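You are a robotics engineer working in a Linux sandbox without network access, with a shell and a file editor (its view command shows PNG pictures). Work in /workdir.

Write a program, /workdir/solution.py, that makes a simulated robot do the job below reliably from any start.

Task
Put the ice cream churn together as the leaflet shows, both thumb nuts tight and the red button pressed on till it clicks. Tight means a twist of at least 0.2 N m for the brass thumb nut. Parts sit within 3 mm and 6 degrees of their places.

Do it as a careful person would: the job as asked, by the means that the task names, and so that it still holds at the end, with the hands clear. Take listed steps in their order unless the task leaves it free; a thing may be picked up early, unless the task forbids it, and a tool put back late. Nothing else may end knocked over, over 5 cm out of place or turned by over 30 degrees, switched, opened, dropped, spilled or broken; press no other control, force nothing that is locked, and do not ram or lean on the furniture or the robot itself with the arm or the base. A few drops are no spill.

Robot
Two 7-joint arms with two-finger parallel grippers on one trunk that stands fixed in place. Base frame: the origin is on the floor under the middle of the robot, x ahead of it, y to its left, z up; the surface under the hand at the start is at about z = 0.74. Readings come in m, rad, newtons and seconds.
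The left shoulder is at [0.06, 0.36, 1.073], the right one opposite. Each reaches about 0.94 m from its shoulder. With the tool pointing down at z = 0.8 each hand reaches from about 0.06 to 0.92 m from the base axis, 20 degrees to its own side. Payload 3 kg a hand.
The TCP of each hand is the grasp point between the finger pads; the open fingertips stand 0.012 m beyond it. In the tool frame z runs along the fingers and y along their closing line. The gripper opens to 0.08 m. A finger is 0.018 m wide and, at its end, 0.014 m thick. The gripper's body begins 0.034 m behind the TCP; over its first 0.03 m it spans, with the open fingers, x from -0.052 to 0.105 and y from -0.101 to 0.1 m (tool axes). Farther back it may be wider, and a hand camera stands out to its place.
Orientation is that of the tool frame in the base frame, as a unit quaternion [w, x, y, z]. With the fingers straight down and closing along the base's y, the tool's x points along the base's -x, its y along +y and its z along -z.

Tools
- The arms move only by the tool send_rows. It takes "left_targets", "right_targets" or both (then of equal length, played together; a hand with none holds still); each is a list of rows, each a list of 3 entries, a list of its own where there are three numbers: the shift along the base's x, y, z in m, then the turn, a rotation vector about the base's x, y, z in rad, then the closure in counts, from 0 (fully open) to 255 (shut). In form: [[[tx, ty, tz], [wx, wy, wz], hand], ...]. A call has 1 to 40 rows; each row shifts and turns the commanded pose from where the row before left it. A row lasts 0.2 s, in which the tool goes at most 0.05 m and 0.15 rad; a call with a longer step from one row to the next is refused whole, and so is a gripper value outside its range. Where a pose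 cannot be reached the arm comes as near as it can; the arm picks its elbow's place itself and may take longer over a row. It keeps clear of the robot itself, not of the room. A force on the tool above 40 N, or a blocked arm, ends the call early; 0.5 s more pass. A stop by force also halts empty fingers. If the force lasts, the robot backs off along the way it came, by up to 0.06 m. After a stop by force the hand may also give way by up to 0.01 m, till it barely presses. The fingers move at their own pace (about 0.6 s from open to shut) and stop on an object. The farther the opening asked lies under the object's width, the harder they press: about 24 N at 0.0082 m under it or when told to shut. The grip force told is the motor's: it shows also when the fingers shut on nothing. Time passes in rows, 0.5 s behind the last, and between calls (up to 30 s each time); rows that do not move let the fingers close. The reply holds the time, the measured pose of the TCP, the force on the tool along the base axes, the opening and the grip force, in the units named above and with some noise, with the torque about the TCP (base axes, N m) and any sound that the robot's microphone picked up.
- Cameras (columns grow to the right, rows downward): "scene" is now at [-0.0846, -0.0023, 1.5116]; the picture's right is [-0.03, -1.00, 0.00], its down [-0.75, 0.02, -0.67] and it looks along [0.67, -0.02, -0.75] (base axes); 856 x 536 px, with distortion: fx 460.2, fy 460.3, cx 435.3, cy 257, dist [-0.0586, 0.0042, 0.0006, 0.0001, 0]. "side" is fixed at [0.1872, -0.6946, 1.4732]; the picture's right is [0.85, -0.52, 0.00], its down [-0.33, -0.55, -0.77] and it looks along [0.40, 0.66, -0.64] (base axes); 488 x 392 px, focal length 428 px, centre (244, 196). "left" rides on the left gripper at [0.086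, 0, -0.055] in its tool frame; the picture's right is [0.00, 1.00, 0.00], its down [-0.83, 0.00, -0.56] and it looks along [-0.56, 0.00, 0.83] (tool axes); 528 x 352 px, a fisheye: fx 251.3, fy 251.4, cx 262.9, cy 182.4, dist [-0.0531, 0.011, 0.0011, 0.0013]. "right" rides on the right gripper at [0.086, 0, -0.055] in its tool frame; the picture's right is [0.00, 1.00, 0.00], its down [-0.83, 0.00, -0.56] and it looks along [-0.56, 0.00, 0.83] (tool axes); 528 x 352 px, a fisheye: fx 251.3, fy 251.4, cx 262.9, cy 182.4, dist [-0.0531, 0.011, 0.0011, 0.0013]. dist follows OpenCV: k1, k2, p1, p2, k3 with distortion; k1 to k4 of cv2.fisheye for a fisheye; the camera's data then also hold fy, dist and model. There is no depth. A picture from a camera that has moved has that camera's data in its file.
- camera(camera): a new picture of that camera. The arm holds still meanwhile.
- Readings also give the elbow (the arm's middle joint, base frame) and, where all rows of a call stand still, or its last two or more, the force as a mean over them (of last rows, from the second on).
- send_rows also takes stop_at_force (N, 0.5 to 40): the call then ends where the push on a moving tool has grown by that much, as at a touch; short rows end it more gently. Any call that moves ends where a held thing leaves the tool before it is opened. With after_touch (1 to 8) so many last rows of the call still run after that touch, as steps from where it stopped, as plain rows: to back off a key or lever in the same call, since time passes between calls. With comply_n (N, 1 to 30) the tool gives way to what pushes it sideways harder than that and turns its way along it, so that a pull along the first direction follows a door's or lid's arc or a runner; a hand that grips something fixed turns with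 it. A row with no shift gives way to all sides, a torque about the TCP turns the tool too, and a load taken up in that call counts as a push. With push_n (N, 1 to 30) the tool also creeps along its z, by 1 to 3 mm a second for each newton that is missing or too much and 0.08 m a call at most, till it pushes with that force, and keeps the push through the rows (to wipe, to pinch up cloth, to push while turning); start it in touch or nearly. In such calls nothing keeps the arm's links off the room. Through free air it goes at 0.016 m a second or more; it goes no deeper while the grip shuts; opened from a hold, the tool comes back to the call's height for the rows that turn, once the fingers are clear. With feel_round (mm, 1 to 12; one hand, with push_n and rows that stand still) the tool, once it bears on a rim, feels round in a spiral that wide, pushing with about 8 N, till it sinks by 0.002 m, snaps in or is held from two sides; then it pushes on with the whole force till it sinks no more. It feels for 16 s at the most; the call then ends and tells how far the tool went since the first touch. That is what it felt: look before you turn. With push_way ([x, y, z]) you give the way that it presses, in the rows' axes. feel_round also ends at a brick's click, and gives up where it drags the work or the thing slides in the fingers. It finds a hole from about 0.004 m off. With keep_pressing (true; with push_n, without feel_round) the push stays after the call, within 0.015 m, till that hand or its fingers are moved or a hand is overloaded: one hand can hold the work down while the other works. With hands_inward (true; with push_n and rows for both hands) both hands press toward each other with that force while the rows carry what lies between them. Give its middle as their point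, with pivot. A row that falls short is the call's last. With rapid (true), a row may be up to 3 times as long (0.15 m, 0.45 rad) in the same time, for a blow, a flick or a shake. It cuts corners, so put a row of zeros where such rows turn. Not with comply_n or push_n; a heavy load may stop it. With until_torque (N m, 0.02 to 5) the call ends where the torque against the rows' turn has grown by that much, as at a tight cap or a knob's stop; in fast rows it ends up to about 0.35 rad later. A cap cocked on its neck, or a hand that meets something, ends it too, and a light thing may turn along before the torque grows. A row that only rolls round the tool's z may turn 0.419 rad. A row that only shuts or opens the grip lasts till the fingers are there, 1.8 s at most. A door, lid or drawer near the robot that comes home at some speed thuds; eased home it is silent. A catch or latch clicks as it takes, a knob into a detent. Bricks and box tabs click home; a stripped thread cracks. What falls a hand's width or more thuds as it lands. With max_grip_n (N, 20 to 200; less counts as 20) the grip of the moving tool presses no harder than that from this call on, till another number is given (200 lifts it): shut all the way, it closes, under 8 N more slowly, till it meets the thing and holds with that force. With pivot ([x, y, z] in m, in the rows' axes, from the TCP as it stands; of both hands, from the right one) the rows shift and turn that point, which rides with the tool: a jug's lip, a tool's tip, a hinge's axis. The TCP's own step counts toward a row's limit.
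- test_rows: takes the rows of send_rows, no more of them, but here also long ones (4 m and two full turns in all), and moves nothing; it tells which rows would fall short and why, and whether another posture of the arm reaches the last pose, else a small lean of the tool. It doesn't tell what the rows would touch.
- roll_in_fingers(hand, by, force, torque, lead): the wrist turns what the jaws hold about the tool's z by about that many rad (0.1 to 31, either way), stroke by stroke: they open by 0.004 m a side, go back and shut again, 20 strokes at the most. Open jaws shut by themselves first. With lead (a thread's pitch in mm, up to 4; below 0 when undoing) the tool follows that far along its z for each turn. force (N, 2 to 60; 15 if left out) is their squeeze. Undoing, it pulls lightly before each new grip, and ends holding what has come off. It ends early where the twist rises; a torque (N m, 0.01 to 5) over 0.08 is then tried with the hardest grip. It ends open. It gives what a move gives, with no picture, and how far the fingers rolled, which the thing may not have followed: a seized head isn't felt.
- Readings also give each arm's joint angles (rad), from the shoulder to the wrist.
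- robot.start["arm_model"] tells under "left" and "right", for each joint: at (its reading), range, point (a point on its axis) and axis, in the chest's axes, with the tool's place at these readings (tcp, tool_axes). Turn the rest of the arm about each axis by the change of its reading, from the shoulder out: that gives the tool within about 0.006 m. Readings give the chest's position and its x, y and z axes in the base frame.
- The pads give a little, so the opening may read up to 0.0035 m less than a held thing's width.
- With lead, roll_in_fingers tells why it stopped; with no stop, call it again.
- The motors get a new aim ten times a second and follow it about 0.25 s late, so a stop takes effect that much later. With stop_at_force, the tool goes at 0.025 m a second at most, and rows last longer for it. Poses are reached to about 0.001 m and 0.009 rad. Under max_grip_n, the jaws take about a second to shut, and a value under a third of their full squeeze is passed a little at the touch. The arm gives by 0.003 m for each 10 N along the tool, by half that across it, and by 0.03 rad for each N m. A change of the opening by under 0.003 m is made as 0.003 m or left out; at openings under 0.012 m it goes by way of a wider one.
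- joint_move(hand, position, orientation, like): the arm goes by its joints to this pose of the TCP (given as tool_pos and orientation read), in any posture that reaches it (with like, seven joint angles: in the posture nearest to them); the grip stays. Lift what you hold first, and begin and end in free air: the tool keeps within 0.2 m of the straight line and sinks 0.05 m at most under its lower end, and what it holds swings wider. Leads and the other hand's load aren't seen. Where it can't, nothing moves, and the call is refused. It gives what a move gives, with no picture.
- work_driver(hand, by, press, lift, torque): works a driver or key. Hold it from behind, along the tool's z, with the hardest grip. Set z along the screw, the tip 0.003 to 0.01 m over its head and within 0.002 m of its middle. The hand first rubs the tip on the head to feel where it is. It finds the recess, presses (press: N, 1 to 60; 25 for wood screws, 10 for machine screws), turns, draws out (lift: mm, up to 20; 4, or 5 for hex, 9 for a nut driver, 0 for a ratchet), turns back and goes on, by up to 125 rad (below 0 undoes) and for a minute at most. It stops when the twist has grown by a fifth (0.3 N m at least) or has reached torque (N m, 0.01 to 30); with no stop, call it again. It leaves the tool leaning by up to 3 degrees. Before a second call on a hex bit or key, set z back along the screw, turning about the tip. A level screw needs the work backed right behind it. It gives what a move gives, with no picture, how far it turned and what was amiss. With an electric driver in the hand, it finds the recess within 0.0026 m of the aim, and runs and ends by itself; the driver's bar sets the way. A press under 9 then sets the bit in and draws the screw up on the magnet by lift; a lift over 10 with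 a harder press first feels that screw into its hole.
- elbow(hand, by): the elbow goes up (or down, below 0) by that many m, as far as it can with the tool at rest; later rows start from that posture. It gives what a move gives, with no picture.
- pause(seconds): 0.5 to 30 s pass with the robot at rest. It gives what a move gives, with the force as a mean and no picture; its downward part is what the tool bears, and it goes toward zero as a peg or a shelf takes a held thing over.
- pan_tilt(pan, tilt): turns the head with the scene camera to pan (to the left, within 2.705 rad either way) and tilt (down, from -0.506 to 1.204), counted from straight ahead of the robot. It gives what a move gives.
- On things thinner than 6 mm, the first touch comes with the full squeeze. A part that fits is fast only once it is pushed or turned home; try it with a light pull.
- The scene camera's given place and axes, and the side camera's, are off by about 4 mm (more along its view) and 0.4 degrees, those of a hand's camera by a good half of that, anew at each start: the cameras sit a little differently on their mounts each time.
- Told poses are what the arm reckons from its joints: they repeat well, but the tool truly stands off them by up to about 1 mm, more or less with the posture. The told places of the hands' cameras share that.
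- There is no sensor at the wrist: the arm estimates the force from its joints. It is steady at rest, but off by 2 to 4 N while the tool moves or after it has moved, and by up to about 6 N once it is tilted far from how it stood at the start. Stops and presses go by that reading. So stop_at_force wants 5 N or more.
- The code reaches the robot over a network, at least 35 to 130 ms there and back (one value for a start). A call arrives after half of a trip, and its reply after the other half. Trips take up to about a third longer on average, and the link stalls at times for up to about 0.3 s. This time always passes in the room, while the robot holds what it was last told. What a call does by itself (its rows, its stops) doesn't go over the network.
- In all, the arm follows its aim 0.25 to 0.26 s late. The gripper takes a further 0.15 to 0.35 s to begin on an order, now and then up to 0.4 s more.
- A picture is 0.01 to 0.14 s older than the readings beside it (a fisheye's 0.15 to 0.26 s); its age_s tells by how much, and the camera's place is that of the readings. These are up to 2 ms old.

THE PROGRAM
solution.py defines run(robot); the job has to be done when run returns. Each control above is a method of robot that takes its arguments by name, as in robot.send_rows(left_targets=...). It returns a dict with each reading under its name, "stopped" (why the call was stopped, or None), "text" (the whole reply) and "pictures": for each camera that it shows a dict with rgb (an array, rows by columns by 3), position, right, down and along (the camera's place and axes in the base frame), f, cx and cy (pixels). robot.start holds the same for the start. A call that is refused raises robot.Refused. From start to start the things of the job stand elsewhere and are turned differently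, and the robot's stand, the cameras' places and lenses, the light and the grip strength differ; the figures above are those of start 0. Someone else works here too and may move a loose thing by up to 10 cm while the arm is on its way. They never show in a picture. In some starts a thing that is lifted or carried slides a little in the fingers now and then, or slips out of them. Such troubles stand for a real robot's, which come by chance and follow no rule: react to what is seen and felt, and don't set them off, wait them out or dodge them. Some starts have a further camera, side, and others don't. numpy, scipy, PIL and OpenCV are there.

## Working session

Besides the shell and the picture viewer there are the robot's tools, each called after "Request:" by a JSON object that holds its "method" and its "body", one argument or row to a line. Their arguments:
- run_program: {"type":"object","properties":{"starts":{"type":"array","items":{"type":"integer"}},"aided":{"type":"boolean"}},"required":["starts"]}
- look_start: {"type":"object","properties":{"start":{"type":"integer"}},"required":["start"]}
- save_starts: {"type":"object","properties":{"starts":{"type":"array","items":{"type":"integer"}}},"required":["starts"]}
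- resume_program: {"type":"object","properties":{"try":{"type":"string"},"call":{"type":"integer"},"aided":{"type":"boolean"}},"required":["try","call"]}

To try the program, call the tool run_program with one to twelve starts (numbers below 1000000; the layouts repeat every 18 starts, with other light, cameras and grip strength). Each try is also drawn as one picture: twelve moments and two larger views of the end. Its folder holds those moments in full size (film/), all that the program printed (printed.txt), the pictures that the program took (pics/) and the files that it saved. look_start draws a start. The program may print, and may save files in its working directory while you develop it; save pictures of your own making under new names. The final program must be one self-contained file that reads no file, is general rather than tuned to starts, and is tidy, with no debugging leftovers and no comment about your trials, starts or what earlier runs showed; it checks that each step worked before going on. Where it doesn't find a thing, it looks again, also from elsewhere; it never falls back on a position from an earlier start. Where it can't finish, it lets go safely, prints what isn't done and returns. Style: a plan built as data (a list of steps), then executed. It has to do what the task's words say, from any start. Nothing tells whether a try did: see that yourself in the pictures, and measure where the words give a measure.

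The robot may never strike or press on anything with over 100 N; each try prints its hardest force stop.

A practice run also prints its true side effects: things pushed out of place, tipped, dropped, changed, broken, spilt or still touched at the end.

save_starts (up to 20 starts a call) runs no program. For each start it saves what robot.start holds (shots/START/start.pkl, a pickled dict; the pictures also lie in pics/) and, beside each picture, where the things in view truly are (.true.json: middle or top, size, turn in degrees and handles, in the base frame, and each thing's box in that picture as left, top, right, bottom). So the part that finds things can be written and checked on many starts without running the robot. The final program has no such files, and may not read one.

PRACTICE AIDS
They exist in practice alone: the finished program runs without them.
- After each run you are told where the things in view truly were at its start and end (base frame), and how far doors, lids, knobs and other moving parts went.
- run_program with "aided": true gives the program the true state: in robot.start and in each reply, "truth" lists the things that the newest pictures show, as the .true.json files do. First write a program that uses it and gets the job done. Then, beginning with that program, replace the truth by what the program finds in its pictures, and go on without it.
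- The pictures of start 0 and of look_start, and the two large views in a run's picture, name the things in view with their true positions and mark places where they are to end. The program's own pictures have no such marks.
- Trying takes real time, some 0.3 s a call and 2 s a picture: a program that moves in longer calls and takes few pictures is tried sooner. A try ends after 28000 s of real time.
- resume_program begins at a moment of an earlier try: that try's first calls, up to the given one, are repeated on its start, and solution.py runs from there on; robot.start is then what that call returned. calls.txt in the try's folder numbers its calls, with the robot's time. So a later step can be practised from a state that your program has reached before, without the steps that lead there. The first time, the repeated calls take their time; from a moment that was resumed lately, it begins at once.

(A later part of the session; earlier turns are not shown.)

```bash
cd /workdir; ls; wc -l src/*.py dev/*.py; ls -d runs/* | tail -3
```

```text
dev
pics
runs
shots
solution.py
src
start0
view
  180 src/a_geometry.py
   80 src/b_parts.py
   52 src/b_parts2.py
  224 src/c_vision.py
  213 src/d_arm.py
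  288 src/e_bench.py
  258 src/f_job.py
   44 dev/base.py
   17 dev/crop.py
   81 dev/debug.py
    6 dev/ed.py
   16 dev/fake.py
   21 dev/hue.py
   15 dev/lg.py
   33 dev/lib.py
   73 dev/m_all.py
   17 dev/m_pail.py
   16 dev/mont.py
   10 dev/ov.py
   18 dev/sm.py
   17 dev/t_det.py
   16 dev/tile.py
   13 dev/tr.py
   81 dev/vis0.py
   24 dev/x_nut.py
   24 dev/x_rep.py
 1837 total
runs/012_start1
runs/013_start1
runs/014_start1
```

```bash
cd /workdir; cat src/a_geometry.py src/b_parts.py src/b_parts2.py
```

```text
"""Assembles the hand-crank ice cream churn in the order that its leaflet shows."""
import itertools
from dataclasses import dataclass, field

import cv2
import numpy as np
from scipy.spatial import Delaunay, cKDTree
from scipy.spatial.transform import Rotation

MM = 0.001
TABLE_Z = 0.74
UP = np.array([0.0, 0.0, 1.0])
DOWN = np.diag([-1.0, 1.0, -1.0])  # the tool with its fingers straight down


# ---------------------------------------------------------------- poses

def pose(position=(0, 0, 0), rotation=np.eye(3)):
    frame = np.eye(4)
    frame[:3, :3], frame[:3, 3] = rotation, position
    return frame


def rot(x=0.0, y=0.0, z=0.0):
    return cv2.Rodrigues(np.array([x, y, z], float))[0]


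def rotvec(rotation):
    return Rotation.from_matrix(rotation[:3, :3]).as_rotvec()


def inv(frame):
    return pose(-frame[:3, :3].T @ frame[:3, 3], frame[:3, :3].T)


def apply(frame, points):
    return np.asarray(points) @ frame[:3, :3].T + frame[:3, 3]


def shifted(frame, shift):
    return pose(frame[:3, 3] + shift, frame[:3, :3])


def at_height(frame, height):
    return shifted(frame, (height - frame[2, 3]) * UP)


def apart(a, b):
    """The level distance between two points or poses."""
    return np.linalg.norm(np.subtract(*(p[:2, 3] if np.ndim(p) == 2 else p[:2] for p in (a, b))))


def unit(vectors):
    return vectors / (np.linalg.norm(vectors, axis=-1, keepdims=True) + 1e-12)


def wrap(angle, period=2 * np.pi):
    return (angle + period / 2) % period - period / 2


def yaw_of(frame):
    return np.arctan2(frame[1, 0], frame[0, 0])


def tilt_of(frame):
    return np.arccos(np.clip(frame[2, 2], -1, 1))


# ---------------------------------------------------------------- solid models

NOTHING, RED, BLUE, BRASS, WOOD, LINING, BLACK, WHITE, STEEL, SHINY, HOLE, UNKNOWN = range(12)


def ring(radius, x=0.0, sides=24):
    """A polygon that follows a circle as closely as it can."""
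    angles = (np.arange(sides) + 0.5) * 2 * np.pi / sides
    radius = radius * (1 + (np.pi / sides) ** 2 / 3)
    return np.column_stack([x + radius * np.cos(angles), radius * np.sin(angles)])


def rect(x0, x1, y0, y1):
    return np.array([[x1, y0], [x1, y1], [x0, y1], [x0, y0]], float)


def oblong(x0, radius0, x1, radius1):
    near, far = ring(radius0, x0, 16), ring(radius1, x1, 16)
    return np.vstack([far[:4], near[4:12], far[12:]])


class Loft:
    """A convex block between two level outlines, given in mm. Its weight says how much its edges count."""

    def __init__(self, colour, z0, z1, low, high=None, top=None, weight=1.0):
        n = len(low)
        self.weights = np.full(3 * n, weight)
        high = low if high is None else high
        low, high = (np.column_stack([p, np.full(n, z)]) * MM for p, z in ((low, z0), (high, z1)))
        normals = np.vstack([unit(np.cross(np.roll(low, -1, 0) - low, high - low)), -UP, UP])
        self.planes = np.column_stack([normals, -np.sum(normals * np.vstack([low, low[0], high[0]]), 1)])
        self.colours = np.array([colour] * (n + 1) + [top or colour])
        self.corners = np.vstack([low, high])
        self.starts = np.vstack([low, high, low])
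        self.ends = np.vstack([np.roll(low, -1, 0), np.roll(high, -1, 0), high])
        side = np.arange(n)
        self.faces = np.column_stack([np.tile(side, 3), np.r_[[n] * n, [n + 1] * n, np.roll(side, 1)]])

    def wall(self, spacing):
        """Points spread over the sides."""
        def spread(a, b):
            return np.linspace(a, b, 2 + int(np.linalg.norm(b - a, axis=-1).max() / spacing))

        n = len(self.corners) // 2
        columns = np.vstack([spread(self.starts[[k, n + k]], self.ends[[k, n + k]])[:-1] for k in range(n)])
        return spread(columns[:, 0], columns[:, 1]).reshape(-1, 3)

    def span(self, origin, rays):
        """Where rays enter and leave the block, and the colour at each end."""
        slope = rays @ self.planes[:, :3].T.astype(np.float32) + np.float32(1e-12)
        reach = -(self.planes @ np.append(origin, 1)).astype(np.float32) / slope
        entries, exits = np.where(slope < 0, reach, -np.inf), np.where(slope < 0, np.inf, reach)
        first, last, each = entries.argmax(1), exits.argmin(1), np.arange(len(rays))
        return entries[each, first], exits[each, last], self.colours[first], self.colours[last]


class Shape:
    """A rigid thing made of lofts; a pair of lofts is a block and its bore."""

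    def __init__(self, *solids, spacing=5 * MM):
        self.solids = [s if isinstance(s, tuple) else (s, None) for s in solids]
        lofts = [(loft, loft is bore) for block, bore in self.solids for loft in (block, bore) if loft]
        self.starts = np.vstack([loft.starts for loft, _ in lofts])
        self.ends = np.vstack([loft.ends for loft, _ in lofts])
        self.sides = np.vstack([loft.planes[loft.faces] for loft, _ in lofts])
        self.hollow = np.concatenate([[is_bore] * len(loft.starts) for loft, is_bore in lofts])
        self.sharp = np.sum(self.sides[:, 0, :3] * self.sides[:, 1, :3], 1) < 0.6
        self.weights = np.concatenate([loft.weights for loft, _ in lofts])
        self.corners = np.vstack([block.corners for block, _ in self.solids])
        self.cloud = np.vstack([loft.corners if is_bore else loft.wall(spacing) for loft, is_bore in lofts])
        self.centre = (self.corners.min(0) + self.corners.max(0)) / 2
        self.radius = np.linalg.norm(self.corners - self.centre, axis=1).max()

    def cast(self, origin, rays):
        depth, colour = np.full(len(rays), np.inf), np.full(len(rays), NOTHING)
        rays = rays.astype(np.float32)
        for block, bore in self.solids:
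            near, far, shade, _ = block.span(origin, rays)
            if bore:
                start, end, _, lining = bore.span(origin, rays)
                inside = (start < near + 1e-5) & (near < end)
                near, shade = np.where(inside, end, near), np.where(inside, lining, shade)
            hit = (near > 0) & (near < far - 1e-5) & (near < depth)
            depth[hit], colour[hit] = near[hit], shade[hit]
        return depth, colour

    def edges_from(self, eye, count):
        """Points spread over the outlines and creases as the eye sees them, with their tangents."""
        facing = self.sides @ np.append(eye, 1) > 0
        outer = (facing[:, 0] != facing[:, 1]) | (self.sharp & facing[:, 0])
        shown = np.where(self.hollow, self.sharp, outer)
        starts, spans = self.starts[shown], (self.ends - self.starts)[shown]
        sizes = self.weights[shown] * np.linalg.norm(spans, axis=1) / np.linalg.norm(starts - eye, axis=1)
        along = (np.arange(count) + 0.5) * sizes.sum() / count
        edge = np.searchsorted(np.cumsum(sizes), along)
        share = 1 - (np.cumsum(sizes)[edge] - along) / sizes[edge]
        return starts[edge] + share[:, None] * spans[edge], unit(spans[edge])


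def cast(bodies, origin, rays):
    """Depth and colour of the first of the (shape, pose) bodies that each ray meets."""
    depth, colour = np.full(len(rays), np.inf), np.full(len(rays), NOTHING)
    for shape, frame in bodies:
        towards = apply(frame, shape.centre) - origin
        near = np.flatnonzero(towards @ towards - (rays @ towards) ** 2 < shape.radius ** 2)
        if len(near):
            found, shade = shape.cast(apply(inv(frame), origin), rays[near] @ frame[:3, :3])
            first = found < depth[near]
            depth[near[first]], colour[near[first]] = found[first], shade[first]
    return depth, colour


# ---------------------------------------------------------------- the churn and its surroundings (mm)

STUD_X = 94


def tube(colour, z0, z1, radius, bore, sides=24, top=None):
    return Loft(colour, z0, z1, ring(radius, 0, sides), top=top), Loft(HOLE, z0, z1, ring(bore, 0, sides))


def ear(side):
    stud = ring(3, side * STUD_X, 12)
    return [Loft(RED, 115, 124.8, rect(*sorted((side * 79, side * 106)), -12.7, 12.7), weight=3),
            Loft(STEEL, 124.8, 148, stud, weight=3),
            Loft(STEEL, 148, 150, stud, ring(1.5, side * STUD_X, 12), weight=2)]


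def pail_shape():
    return Shape((Loft(WOOD, 0, 125.2, ring(70.3, 0, 40), ring(81.9, 0, 40)),
                  Loft(LINING, 12, 125.2, ring(62.5, 0, 40), ring(73, 0, 40))),
                 (Loft(LINING, 12, 23.8, ring(50.5, 0, 32), top=SHINY), Loft(LINING, 12, 23.8, ring(45.8, 0, 32))),
                 *ear(1), *ear(-1))


def paddle_shape():
    pin = ring(3.1, 0, 12)
    solids = [Loft(WHITE, 0, 133, ring(6.1, 0, 12), weight=2), Loft(WHITE, 133, 153.5, rect(-4, 4, -4, 4), weight=3),
              Loft(WHITE, 153.5, 161.5, pin, weight=3), Loft(WHITE, 161.5, 163, pin, ring(1.8, 0, 12), weight=3)]
    for z0, z1, start, end in ((0, 8, -38.4, 38.4), (60.5, 68, -38.4, 38.4), (8, 60.5, 31.4, 38.4),
                               (8, 60.5, -38.4, -31.4), (30.5, 37.5, -22, 22)):
        solids += [Loft(WHITE, z0, z1, rect(start, end, -2, 2)), Loft(WHITE, z0, z1, rect(-2, 2, start, end))]
    return Shape(*solids)


def bridge_shape():
    arms = [(Loft(RED, 0, 7.9, oblong(x0, 12, x1, 12)), Loft(HOLE, 0, 7.9, ring(3.2, hole, 12)))
            for x0, x1, hole in ((20, 94, 94), (-94, -20, -94))]
    hub = Loft(RED, 7.9, 25.6, ring(22.3), ring(20.2)), Loft(HOLE, 7.9, 25.6, ring(6.7))
    return Shape(*arms, tube(RED, 0, 7.9, 27.5, 6.7), hub)


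def crank_shape():
    square = rect(-4.3, 4.3, -4.3, 4.3)
    return Shape((Loft(BLACK, 0, 15.8, ring(12.6)), Loft(HOLE, 0, 15.8, square)),
                 (Loft(BLACK, 0, 6.3, oblong(0, 12.5, 60, 8.7)), Loft(HOLE, 0, 6.3, square)),
                 Loft(WOOD, 6.3, 30, ring(6.3, 60, 16), ring(10, 60, 16)),
                 Loft(WOOD, 30, 42, ring(10, 60, 16), ring(9.5, 60, 16)))


def nut_shape():
    angles = np.arange(8) * np.pi / 4
    lobes = 13.3 * np.column_stack([np.cos(angles), np.sin(angles)])
    return Shape(tube(BRASS, 0, 5.5, 7, 2.9, 12),
                 (Loft(BRASS, 5.5, 15.4, lobes), Loft(HOLE, 5.5, 15.4, ring(2.9, 0, 12))))


def finger_shape(side):
    def section(half_width, inner, outer):
        return rect(-half_width, half_width, *sorted((side * inner, side * outer)))

    plate, root = section(8.75, 9.83, 15.05), section(10.5, 17.4, 27.08)
    return Shape(Loft(BLACK, -4.48, 10, section(8.75, 0.45, 9.83)), Loft(WHITE, -3.81, 10, plate),
                 Loft(WHITE, -24, -3.81, root, plate), Loft(UNKNOWN, -34, -22, section(11, 5, 28)))


PAIL = pail_shape()
CAN = Shape((Loft(STEEL, 0, 88.2, ring(42.5, 0, 32), ring(42.8, 0, 32), top=SHINY),
             Loft(STEEL, 2, 88.2, ring(40.7, 0, 32))))
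PADDLE = paddle_shape()
LID = Shape(tube(BLUE, 0, 6.5, 39.5, 6.5, 32), tube(BLUE, 6.5, 10.6, 44.8, 6.5, 32), tube(BLUE, 10.6, 27.6, 13.7, 6.5))
BRIDGE = bridge_shape()
NUT = nut_shape()
CRANK = crank_shape()
BUTTON = Shape((Loft(RED, 0, 13.3, ring(9.6), ring(9.8)), Loft(HOLE, 0, 10, ring(3.2, 0, 12))),
               Loft(RED, 13.3, 15.4, ring(9.8), ring(6.5)))
LEAFLET = Shape(Loft(SHINY, 0, 265, rect(-210, 210, -96, -90), rect(-210, 210, 90, 96)), spacing=16 * MM)
CARTON = Shape(Loft(BLUE, 0, 180, rect(-60, 60, -35, 35)), spacing=12 * MM)
FINGERS = {side: finger_shape(side) for side in (1, -1)}
PALM = Shape(Loft(UNKNOWN, -105, -33, rect(-21, 21, -102, 102)), spacing=0.05)


@dataclass
class Kind:
    shape: Shape
    colour: int
    period: float         # the turn after which it looks the same; 0 if it is round
    sure: float           # share of its edges that a picture has to show
    width: float = 0      # where the fingers take it (mm)
    holds: tuple = ()     # the middles of these places (mm)
    standoff: float = 0   # of the TCP from such a point (mm)
    spins: tuple = tuple(range(0, 360, 15))  # turns of the hand about its axis (degrees)
    falls: tuple = ()     # the ways it can lie, as turns about z, then y, then x (degrees)
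    aside: float = 0      # of the pads from such a middle, where they pinch a wall (mm)

    def rests(self, fallen):
        """Poses in which it rests on the table, each with the turn after which it looks the same."""
        rests = []
        for angles in ((0, 0, 0), *(self.falls if fallen else ())):
            frame = pose(rotation=Rotation.from_euler("zyx", angles, degrees=True).as_matrix())
            frame[2, 3] = TABLE_Z - apply(frame, self.shape.corners)[:, 2].min()
            rests.append((frame, self.period if abs(frame[2, 2]) > 0.999 else 2 * np.pi))
        return rests

    @property
    def gape(self):
        """The opening with which the fingers come to it."""
        return min(self.width + 26, 80) * MM

    def grasps(self, pitches=(0,), spins=None):
        """Poses of the tool in the thing's frame; it pitches about the fingers' closing line."""
        grasps = [pose(np.array(hold) * MM, rot(z=spin) @ rot(y=pitch) @ DOWN) @ pose((0, aside * MM, 0))
                  @ pose(-UP * (self.standoff + 2.5 * abs(np.sin(2 * pitch))) * MM)
                  for pitch in np.radians(pitches) for hold in self.holds for aside in {self.aside, -self.aside}
                  for spin in np.radians(spins or self.spins)]
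        return [grasp for grasp in grasps if box_clearance(HAND_BOXES, grasp, self.shape.cloud) > 2 * MM]


KINDS = {
    "leaflet": Kind(LEAFLET, SHINY, 2 * np.pi, 0.45),
    "carton": Kind(CARTON, BLUE, np.pi, 0.35),
    "pail": Kind(PAIL, WOOD, np.pi, 0.5, 25.4, ((STUD_X, 0, 120), (-STUD_X, 0, 120)), 7, (0, 180)),
    "can": Kind(CAN, STEEL, 0, 0.65, 3.6, ((0, 0, 84),), 8, falls=((0, 0, 90), (0, 0, 180)), aside=41.7),
    "paddle": Kind(PADDLE, WHITE, np.pi / 2, 0.55, 8, ((0, 0, 143.5),), 3, (0, 90, 180, 270), ((45, 0, 90),)),
    "lid": Kind(LID, BLUE, 0, 0.6, 27.5, ((0, 0, 19),), 7, falls=((0, 0, 180), (0, 0, 151))),
    "bridge": Kind(BRIDGE, RED, np.pi, 0.6, 43.5, ((0, 0, 17),), 6,
                   falls=((0, 0, 180), (0, 12, 180), (0, 0, 108))),
    "nut": Kind(NUT, BRASS, np.pi / 4, 0.65, 26, ((0, 0, 10.5),), 6.5, falls=((0, 0, 180), (22.5, 0, 90))),
    "crank": Kind(CRANK, BLACK, 2 * np.pi, 0.68, 25, ((0, 0, 8),), 6.5, (0, 180),
                  ((4, 0, 90), (-4, 0, -90), (0, 25, 180))),
    "button": Kind(BUTTON, RED, 0, 0.7, 19.5, ((0, 0, 8),), 7, falls=((0, 0, 180), (0, 0, 90))),
}
```

```bash
cd /workdir; cat src/c_vision.py src/d_arm.py
```

```text
# ---------------------------------------------------------------- seeing

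HUES = np.radians([[2, 12], [-143, 18], [49, 15], [27, 9]]).astype(np.float32)  # middle and width
LOOKS = np.zeros((12, 5))  # for each colour: red, blue, brass, wood, lightness
LOOKS[[RED, BLUE, BRASS, WOOD, LINING], [0, 1, 2, 3, 3]] = 1
LOOKS[[HOLE, BLACK, LINING, SHINY, WHITE], 4] = -2, -1, -0.1, 0.6, 1


def tints(rgb):
    """How red, blue, brassy and wooden each pixel is, from 0 to 1."""
    a, b = rgb[..., 0] - (rgb[..., 1] + rgb[..., 2]) / 2, (rgb[..., 1] - rgb[..., 2]) * 0.866
    vivid = np.clip((np.hypot(a, b) / (rgb.mean(-1) + 10) - 0.1) / 0.25, 0, 1)
    return vivid[..., None] * np.exp(-((np.arctan2(b, a)[..., None] - HUES[:, 0]) / HUES[:, 1]) ** 4)


class View:
    """A picture, the pose of its camera and the bodies that always stand in front of it."""

    def __init__(self, picture, correction=np.eye(4)):
        left, _, right = np.linalg.svd(np.column_stack([picture[k] for k in ("right", "down", "along")]))
        self.told = pose(picture["position"], left @ right)
        self.frame = self.told @ correction
        self.focal = np.array([picture["f"], picture.get("fy", picture["f"])])
        self.middle = np.array([picture["cx"], picture["cy"]]) - 0.5
        self.fisheye = picture.get("model") == "fisheye"
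        self.lens = np.append(np.array(picture.get("dist", [0, 0]))[3 if self.fisheye else 1::-1], 1)
        self.size = np.array(picture["rgb"].shape[1::-1])
        self.screens = []
        rgb = cv2.GaussianBlur(np.asarray(picture["rgb"], np.float32), (0, 0), 0.6)
        sample = rgb[::6, ::6].reshape(-1, 3)
        sample = sample[(sample.min(1) > 0.7 * sample.max(1) + 4) & (sample.max(1) < 240)]
        self.rgb = rgb / np.median(sample / sample.mean(1, keepdims=True), 0) if len(sample) else rgb

    @property
    def eye(self):
        return self.frame[:3, 3]

    def project(self, points):
        local = apply(inv(self.frame), points)
        off = np.hypot(local[..., 0], local[..., 1]) + 1e-12
        angle = np.arctan2(off, local[..., 2])
        radius = angle if self.fisheye else np.tan(np.minimum(angle, 1.1))
        scale = radius * np.polyval(self.lens, radius ** 2) / off
        return local[..., :2] * scale[..., None] * self.focal + self.middle

    def on_level(self, pixels, height):
        """Where the rays through these pixels meet a level plane."""
        flat = (np.asarray(pixels, float) - self.middle) / self.focal
        radius = bent = np.linalg.norm(flat, axis=-1, keepdims=True)
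        for _ in range(6):
            radius = bent / np.polyval(self.lens, radius ** 2)
        angle = radius if self.fisheye else np.arctan(radius)
        rays = np.concatenate([unit(flat) * np.sin(angle), np.cos(angle)], -1) @ self.frame[:3, :3].T
        return self.eye + rays * (height - self.eye[2]) / np.minimum(rays[..., 2:], -0.01)

    def shows(self, pixels):
        inside = np.all((pixels > 4) & (pixels < self.size - 5), axis=-1)
        if self.fisheye:
            inside &= np.linalg.norm(pixels - self.size / 2, axis=-1) < self.size[0] / 2 - 10
        return inside

    def maps(self, grain):
        """Tints, lightness against the surroundings and edge direction, at a coarser grain."""
        rgb = cv2.resize(self.rgb, None, fx=1 / grain, fy=1 / grain, interpolation=cv2.INTER_AREA)
        grey = rgb.mean(2) + 6
        around = cv2.resize(cv2.medianBlur(np.minimum(grey[::4, ::4], 255).astype(np.uint8), 17), grey.shape[::-1])
        dx, dy = (cv2.Sobel(rgb, cv2.CV_32F, *way) / (8 * grey[..., None]) for way in ((1, 0), (0, 1)))
        xx, yy, xy = (cv2.GaussianBlur((p * q).sum(2), (0, 0), 0.8) for p, q in ((dx, dx), (dy, dy), (dx, dy)))
        energy = xx + yy + 0.002
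        return np.stack([*np.moveaxis(tints(rgb), 2, 0), np.tanh(np.log(grey / around) / 0.35),
                         (xx - yy) / energy, 2 * xy / energy])


@dataclass
class Outline:
    """The visible edges of a shape in a picture."""
    points: np.ndarray    # in the shape's frame
    pixels: np.ndarray
    normals: np.ndarray
    contrast: np.ndarray  # the expected change of LOOKS along the normal
    seen: float           # share of the shape's outline that nothing else hides


def outline(view, shape, frame, others=(), most=1000):
    size = shape.radius * view.focal[0] / np.linalg.norm(frame[:3, 3] - view.eye)
    local, tangents = shape.edges_from(apply(inv(frame), view.eye), int(min(most, 30 + 10 * size)))
    points, tangents = apply(frame, local), tangents @ frame[:3, :3].T
    distance, rays = np.linalg.norm(points - view.eye, axis=1), unit(points - view.eye)
    across = np.cross(tangents, rays)
    aside = unit(across) * 1.2 / view.focal[0]
    fan = np.vstack([rays, unit(rays + aside), unit(rays - aside)])
    depth, colour = (a.reshape(3, -1) for a in cast([(shape, frame)], view.eye, fan))
    own = (depth[0] > distance - 0.4 * MM) & (colour[1] != colour[2]) & (np.linalg.norm(across, axis=1) > 0.3)
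    other_depth, other_colour = (a.reshape(3, -1) for a in cast([*others, *view.screens], view.eye, fan))
    colour = np.where(other_depth < depth, np.where(colour == HOLE, UNKNOWN, other_colour), colour)
    pixels, ahead, beside = view.project(np.stack([points, points + 0.1 * MM * tangents, points + 0.1 * aside]))
    normals = unit(ahead - pixels) @ [[0, 1], [-1, 0]]
    normals *= np.sign(np.sum(normals * (beside - pixels), 1))[:, None]
    keep = own & (other_depth[0] > distance - 0.4 * MM) & view.shows(pixels)
    keep &= (colour[1] != colour[2]) & (colour[1:].max(0) < UNKNOWN)
    contrast = np.clip(LOOKS[colour[1]] - LOOKS[colour[2]], -1, 1)
    return Outline(local[keep], pixels[keep], normals[keep], contrast[keep], keep.sum() / max(own.sum(), 1))


def match(view, edges, reach):
    """For each edge point: the offset along its normal to the likeliest edge in the picture, and its weight."""
    steps = np.arange(-reach - 2, reach + 2.1, 0.5)
    grid = edges.pixels[:, None] + edges.normals[:, None] * steps[:, None]
    along = (edges.normals @ [[0, 1], [-1, 0]])[:, None]
    strip = sum(cv2.remap(view.rgb, (grid + k * along).astype(np.float32), None, cv2.INTER_CUBIC)
                for k in (-1, 0, 1)).clip(0) / 3
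    slope = np.linalg.norm(strip[:, 2:] - strip[:, :-2], axis=2)
    before, peak, after = slope[:, 2:-4], slope[:, 3:-3], slope[:, 4:-2]
    looks = np.dstack([tints(strip), np.log(strip.mean(2) + 6)])
    change = looks[:, 8:] - looks[:, :-8]
    change[..., 4] = np.tanh(change[..., 4] / 0.25)
    expected = np.abs(edges.contrast).sum(1, keepdims=True)
    agreement = np.einsum("nsc,nc->ns", change, edges.contrast) / np.maximum(expected, 0.1)
    agreement = np.where(expected < 0.3, 0.7, np.clip(1.6 * agreement, 0, 1))
    steps = steps[4:-4]
    merit = (peak > before) * (peak >= after) * np.sqrt(peak) * agreement * np.exp(-(steps / reach) ** 2)
    best = np.arange(len(merit)), merit.argmax(1)
    bend = np.minimum(before[best] - 2 * peak[best] + after[best], -1e-6)
    weight = (merit[best] > 0) * agreement[best] * np.clip((peak[best] - 2) / 8, 0, 1)
    return np.where(weight > 0, steps[best[1]] + 0.25 * (before[best] - after[best]) / bend, 0), weight


def align(terms, frames_at, slack, reaches):
    """Finds the numbers x for which the (view, shape, others) terms, posed by frames_at(x), match their pictures.

    slack is how far each number is expected to lie from zero. Also gives the share of edges that were found."""
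    x, prior = np.zeros(len(slack)), 1 / np.asarray(slack) ** 2
    for reach in reaches:
        frames, nudged = frames_at(x), [frames_at(x + 1e-5 * e) for e in np.eye(len(x))]
        rows = []
        for k, (view, shape, others) in enumerate(terms):
            edges = outline(view, shape, frames[k], others)
            if len(edges.points):
                moved = view.project(np.stack([apply(f[k], edges.points) for f in nudged])) - edges.pixels
                rows.append(np.column_stack([*match(view, edges, reach), np.sum(moved * edges.normals, 2).T / 1e-5]))
        if sum(map(len, rows)) < 12:
            return x, 0.0
        rows = np.vstack(rows)
        offset, weight, jacobian, step = rows[:, 0], rows[:, 1], rows[:, 2:], np.zeros(len(x))
        for spread in np.geomspace(reach, max(reach / 4, 0.4), 6):
            weighted = jacobian.T * weight / (1 + ((offset - jacobian @ step) / spread) ** 2)
            step = np.linalg.solve(weighted @ jacobian + np.diag(prior), weighted @ offset - prior * x)
        x = x + step
    return x, float(np.mean((weight > 0.15) & (np.abs(offset - jacobian @ step) < 1)))


def slack_of(mm, degrees):
    return np.r_[np.array(mm) * MM, np.radians(degrees)]


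STANDING = slack_of((20, 20, 0.5), (0.1, 0.1, 20))
LYING = slack_of((20, 20, 3), (15, 15, 20))


def nudge(x):
    return pose(x[:3], rot(*x[3:6]))


def fit(views, shape, frame, others=(), slack=STANDING, axes=None, reaches=(6, 4, 2.5, 1.5)):
    """Refines a pose, which may shift and turn by about slack in the given axes. Gives it with its quality."""
    axes = pose(frame[:3, 3]) if axes is None else axes
    local = inv(axes) @ frame
    x, quality = align([(view, shape, others) for view in views],
                       lambda x: [axes @ nudge(x) @ local] * len(views), slack, reaches)
    return axes @ nudge(x) @ local, quality


def slide_template(maps, edges, grain, window):
    """The best shift of an outline within a window of the maps, in pixels, and its score."""
    expected = np.abs(edges.contrast).sum(1, keepdims=True)
    weights = edges.contrast / np.maximum(expected, 1)
    nx, ny = edges.normals.T
    score = np.zeros((2 * window + 1,) * 2, np.float32)
    for first, side, table in ((0, 1.5, weights), (0, -1.5, -weights), (5, 0, np.c_[nx * nx - ny * ny, 2 * nx * ny])):
        corners = np.rint((edges.pixels + 0.5) / grain - 0.5 + side * edges.normals).astype(int) + 2
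        for point, channel in zip(*np.nonzero(np.abs(table) > 0.15)):
            u, v = corners[point]
            score += table[point, channel] * maps[first + channel, v:v + len(score), u:u + len(score)]
    v, u = np.unravel_index(score.argmax(), score.shape)
    return (np.array([u, v]) - window) * grain, score.max() / (2 * len(nx))


def detect(view, kind, rests, others, allowed, distance):
    """Poses at which a thing of this kind seems to rest in the picture, as (quality, pose), the best first."""
    shape = kind.shape
    scale = view.focal[0] / distance
    grain = max(1.0, shape.radius * scale / 40)
    window = int(view.focal[0] / grain / 16) + 1
    maps = view.maps(grain)
    presence = cv2.blur(np.tensordot(LOOKS[kind.colour], maps[:5], 1), (3, 3)) + (kind.colour == STEEL)
    presence = cv2.dilate(presence, np.ones((2 * window + 5,) * 2))
    maps = np.pad(maps, ((0, 0), (window + 2, window + 4), (window + 2, window + 4)))
    cells = np.argwhere(presence[window::2 * window, window::2 * window] > 0.5)[:, ::-1]
    cells = (2 * cells + 1) * window * grain
    trials = []
    for rest, period in rests:
        anchor = apply(rest, shape.cloud.mean(0))
        spread = np.linalg.norm((apply(rest, shape.corners) - anchor)[:, :2], axis=1).max()
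        turns = max(1, int(period * max(spread * scale / grain / 5, 3)))
        for cell, spot in zip(cells, view.on_level(cells, anchor[2])):
            if not allowed(spot, 1.5 * window * grain / scale):
                continue
            found = []
            for yaw in np.arange(turns) * period / turns:
                frame = pose(spot, rot(z=yaw)) @ shifted(rest, -anchor)
                edges = outline(view, shape, frame, most=160)
                if len(edges.points) > 12 and edges.seen > 0.4:
                    shift, score = slide_template(maps, edges, grain, window)
                    found.append((score, shifted(frame, view.on_level(cell + shift, anchor[2]) - spot)))
            trials += sorted(found, key=lambda trial: -trial[0])[:2]
    trials = (frame for _, frame in sorted(trials, key=lambda trial: -trial[0])
              if allowed(frame[:3, 3], 0) and outline(view, shape, frame, others, most=160).seen > 0.5)
    results = []
    for frame in itertools.islice(trials, 4 + 2 * len(rests)):
        frame, quality = fit([view], shape, frame, others, reaches=np.array([4 * grain, 2 * grain, 2, 1.5]))
        results.append((quality, frame))
    return sorted(results, key=lambda result: -result[0])


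# ---------------------------------------------------------------- the arms

class Mishap(Exception):
    """Something did not go as planned; the step may be tried again."""


class Slip(Mishap):
    def __init__(self, thing):
        super().__init__(f"the {thing.name} slipped out of the fingers")
        self.thing = thing


FULLY_OPEN = 0.08
CAMERA_MOUNT = pose((0.086, 0, -0.055), rot(y=-0.5959) @ rot(z=np.pi / 2))
UPPER_ARM, FOREARM, WRIST_BACK, WRIST_ASIDE = 0.3266, 0.3928, 0.207, 0.088
ROLL_MIDDLE, ROLL_SPAN = 0.785, 2.7
HAND_BOXES = MM * np.array([  # x, y and z limits in the tool's frame
    [-21, 21, -103, 103, -65, -33], [-30, 30, -104, 104, -150, -65], [-53, -20, -18, 18, -77, -39],
    [73, 107, -14, 14, -80, -45], [25, 85, -7, 7, -96, -62], [-45, 45, -45, 45, -290, -105]])
FINGER_BOXES = MM * np.array([  # y counted from the pad's face
    [-7, 7, 0, 15, 8, 12], [-9, 9, 0, 15, -6, 8], [-10, 10, 9, 19, -12, -4], [-10, 10, 9, 24, -22, -12],
    [-11, 11, 4, 26, -33, -22]])
FOREARM_BOX = MM * np.array([[-60, 390, -120, 120, -62, 62]])
FAR = 0.03  # larger clearances are all alike


def box_clearance(boxes, frame, points):
    local = apply(inv(frame), points)
    local = local[np.all((local > boxes[:, ::2].min(0) - FAR) & (local < boxes[:, 1::2].max(0) + FAR), axis=1)]
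    outside = np.maximum(np.maximum(boxes[:, None, ::2] - local, local - boxes[:, None, 1::2]), 0)
    return np.sqrt(np.einsum("bnk,bnk->bn", outside, outside).min(initial=FAR ** 2))


def hand_boxes(opening):
    finger = FINGER_BOXES + np.array([0, 0, 1, 1, 0, 0]) * opening / 2
    return np.vstack([HAND_BOXES, finger, finger[:, [0, 1, 3, 2, 4, 5]] * [1, 1, -1, -1, 1, 1]])


def hand_over_table(tool, opening):
    heights = hand_boxes(opening).reshape(-1, 3, 2) * tool[2, :3, None]
    return tool[2, 3] + heights.min(2).sum(1).min() - TABLE_Z


class Arm:
    def __init__(self, robot, name):
        self.robot, self.name = robot, name
        self.side = 1 if name == "left" else -1
        self.shoulder = np.add(robot.start["chest position"], robot.start["arm_model"][name]["point"][0])
        self.home = pose(self.shoulder + (0.3, 0.33 * self.side, 0.1), rot(z=0.3 * self.side) @ DOWN)
        self.reply = robot.start
        self.aim = self.tool
        self.closure = 0
        self.correction = None  # of the camera on its mount
        self.thing = None       # what the fingers hold
        self.hold = None        # its pose in the tool's frame

    def read(self, key):
        return self.reply[f"{self.name}_{key}"]

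    @property
    def tool(self):
        return pose(self.read("tool_pos"), Rotation.from_quat(np.roll(self.read("orientation"), -1)).as_matrix())

    def heard(self, sound):
        return any(line.startswith("heard") and sound in line for line in self.reply["text"].splitlines())

    # -- what the arm can reach

    def lean_and_yaw(self, tool):
        """The tool's lean from straight down, its yaw as the wrist can take it, and how far the wrist is wound."""
        axis = np.cross(-UP, tool[:3, 2])
        lean = unit(axis) * np.arctan2(np.linalg.norm(axis), -tool[2, 2])
        away = tool[:3, 3] - self.shoulder
        middle = np.arctan2(away[1], away[0]) - self.side * ROLL_MIDDLE
        wound = wrap(yaw_of(rot(*lean).T @ tool[:3, :3] @ DOWN) - middle)
        return lean, middle + wound, wound

    def forearm(self, tool):
        """The forearm's frame at the wrist with the elbow up, and how much farther the arm could stretch."""
        back = tool[:3, 3] - WRIST_BACK * tool[:3, 2]
        home = self.shoulder - back
        wrist = back + WRIST_ASIDE * unit(home - (home @ tool[:3, 2]) * tool[:3, 2])
        span, inward = np.linalg.norm(self.shoulder - wrist), unit(self.shoulder - wrist)
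        aside = unit(np.cross(UP, inward))
        bend = np.arccos(np.clip((span ** 2 + FOREARM ** 2 - UPPER_ARM ** 2) / (2 * span * FOREARM), -1, 1))
        axes = np.column_stack([inward, aside, np.cross(inward, aside)]) @ rot(y=-bend)
        return pose(wrist, axes), UPPER_ARM + FOREARM - span

    def drawn_in(self, tool, spare):
        """The pose, moved towards the shoulder on its level as far as it takes to have it in reach."""
        inward = unit((self.shoulder - tool[:3, 3]) * (1, 1, 0))
        return shifted(tool, 1.1 * max(spare - self.forearm(tool)[1], 0) * inward)

    def strain(self, tool):
        """How awkward a pose is for the arm; infinite out of its reach."""
        lean, _, wound = self.lean_and_yaw(tool)
        spare = self.forearm(tool)[1]
        if not 0.008 < spare < 0.48 or abs(wound) > ROLL_SPAN or np.linalg.norm(lean) > 1.1:
            return np.inf
        return 0.004 / spare + 0.3 * (wound / ROLL_SPAN) ** 4 + 2 * np.linalg.norm(lean)

    def clearance(self, tool, opening, points):
        return min(box_clearance(hand_boxes(opening), tool, points),
                   box_clearance(FOREARM_BOX, self.forearm(tool)[0], points))

    def between(self, start, goal, shift, turn):
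        """Poses from start to goal in steps no longer than shift and turn."""
        ends = [np.r_[frame[:3, 3], np.append(*self.lean_and_yaw(frame)[:2])] for frame in (start, goal)]
        change = ends[1] - ends[0]
        count = max(np.linalg.norm(change[:3]) / shift, (np.linalg.norm(change[3:6]) + abs(change[6])) / turn)
        return [pose(x[:3], rot(*x[3:6]) @ rot(z=x[6]) @ DOWN) for x in np.linspace(*ends, int(count) + 2)[1:]]

    def rows_through(self, poses, shift, turn=0.14):
        path = [self.aim]
        for goal in poses:
            path += self.between(path[-1], goal, shift, turn)
        return [[(b[:3, 3] - a[:3, 3]).tolist(), rotvec(b[:3, :3] @ a[:3, :3].T).tolist(), self.closure]
                for a, b in zip(path, path[1:])]

    def can_follow(self, poses):
        try:
            reply = self.robot.test_rows(**{f"{self.name}_targets": self.rows_through(poses, 0.5, 1.0)})
        except self.robot.Refused:
            return False
        return not any("fall short" in key for key in reply)

    # -- moving

    def send(self, rows, **options):
        """Plays the rows and tells why they were stopped, if they were."""
        for first in range(0, len(rows), 40):
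            self.reply = self.robot.send_rows(**{f"{self.name}_targets": rows[first:first + 40]}, **options)
            if self.reply["stopped"]:
                break
        stopped = self.reply["stopped"]
        for shift, turn, _ in rows:
            self.aim = pose(self.aim[:3, 3] + shift, rot(*turn) @ self.aim[:3, :3])
        if stopped or "push_n" in options or np.linalg.norm((self.tool - self.aim)[:3, 3]) > 8 * MM:
            self.aim = self.tool
        if self.thing and self.closure == 255 and ("left the tool" in (stopped or "") or not self.grips()):
            thing, self.thing = self.thing, None
            thing.frame, thing.fallen = self.tool @ self.hold, True
            raise Slip(thing)
        return stopped

    def follow(self, poses, shift=0.04):
        stopped = self.send(self.rows_through(poses, shift) + self.still(1))
        if stopped or np.linalg.norm((self.tool - poses[-1])[:3, 3]) > 8 * MM:
            raise Mishap(f"the {self.name} arm did not get there ({stopped or 'out of reach'})")

    def rise(self, height, shift=0.02):
        self.follow([shifted(self.aim, height * UP)], shift)

    def settle(self, goal, within=0.4 * MM, lever=0.03):
        """Comes to a pose exactly. Each correction rides on a small hop, since the arm ignores short ways."""
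        self.follow([goal], 0.01)
        for gain in (1, 0.7, 0.5, 0.5, 0.5):
            shift, turn = (goal - self.tool)[:3, 3], rotvec(goal[:3, :3] @ self.tool[:3, :3].T)
            if np.linalg.norm(np.r_[shift * (1, 1, 0.3), turn * (0.02, 0.02, lever)]) < within:
                break
            aim = pose(self.aim[:3, 3] + gain * shift, rot(*gain * turn) @ self.aim[:3, :3])
            hop = shifted(aim, 3 * MM * UP) @ pose(rotation=rot(z=0.02 * np.sign(turn[2])))
            self.follow([hop, hop, aim])

    def lower(self, height, force=7.0, pace=1.5 * MM):
        """Goes down gently to a height or till something bears; gives how much of the way is left."""
        while True:
            aim, before = self.aim, self.tool[2, 3]
            stopped = self.send(self.rows_through([shifted(aim, (height - before) * UP)], pace), stop_at_force=force)
            self.aim = shifted(aim, (self.tool[2, 3] - before) * UP)
            if not stopped or min(before - self.tool[2, 3], self.tool[2, 3] - height) < MM:
                return self.tool[2, 3] - height

    def roll(self, angle, pace, lead=0.0):
        """Turns the upright hand about its axis, following a thread's lead."""
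        count = int(abs(angle) / pace) + 1
        turn = -self.aim[:3, 2] * angle / count
        if self.send([[[0, 0, lead * angle / count], turn.tolist(), self.closure]] * count):
            raise Mishap(f"the {self.name} hand cannot turn")

    def still(self, count):
        return [[[0, 0, 0], [0, 0, 0], self.closure]] * count

    def open(self, opening):
        closure = int(round(255 * (1 - min(opening / FULLY_OPEN, 1))))
        if closure != self.closure:
            self.closure = closure
            self.send(self.still(1))

    def grips(self):
        return abs(self.read("opening") - self.thing.kind.width * MM) < 3 * MM and self.read("grip_force") > 5

    # -- looking

    def look(self):
        view = View(self.robot.camera(camera=self.name)["pictures"][self.name])
        tool = view.told @ inv(CAMERA_MOUNT)
        fingers = [(shape, tool @ pose((0, side * self.read("opening") / 2, 0))) for side, shape in FINGERS.items()]
        if self.correction is None:
            self.correction = self.calibrate(view, fingers)
        view.frame, view.screens = view.told @ self.correction, [*fingers, (PALM, tool)]
        return view

    @staticmethod
    def calibrate(view, fingers):
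        """How the camera sits on its mount, from where it sees the fingers."""
        def frames_at(x):
            return [view.told @ inv(nudge(x)) @ inv(view.told) @ frame for _, frame in fingers]

        slack = slack_of((2, 2, 3), (0.1, 0.2, 0.2))
        return nudge(align([(view, shape, ()) for shape, _ in fingers], frames_at, slack, (12, 8, 4, 2, 1.5))[0])
```

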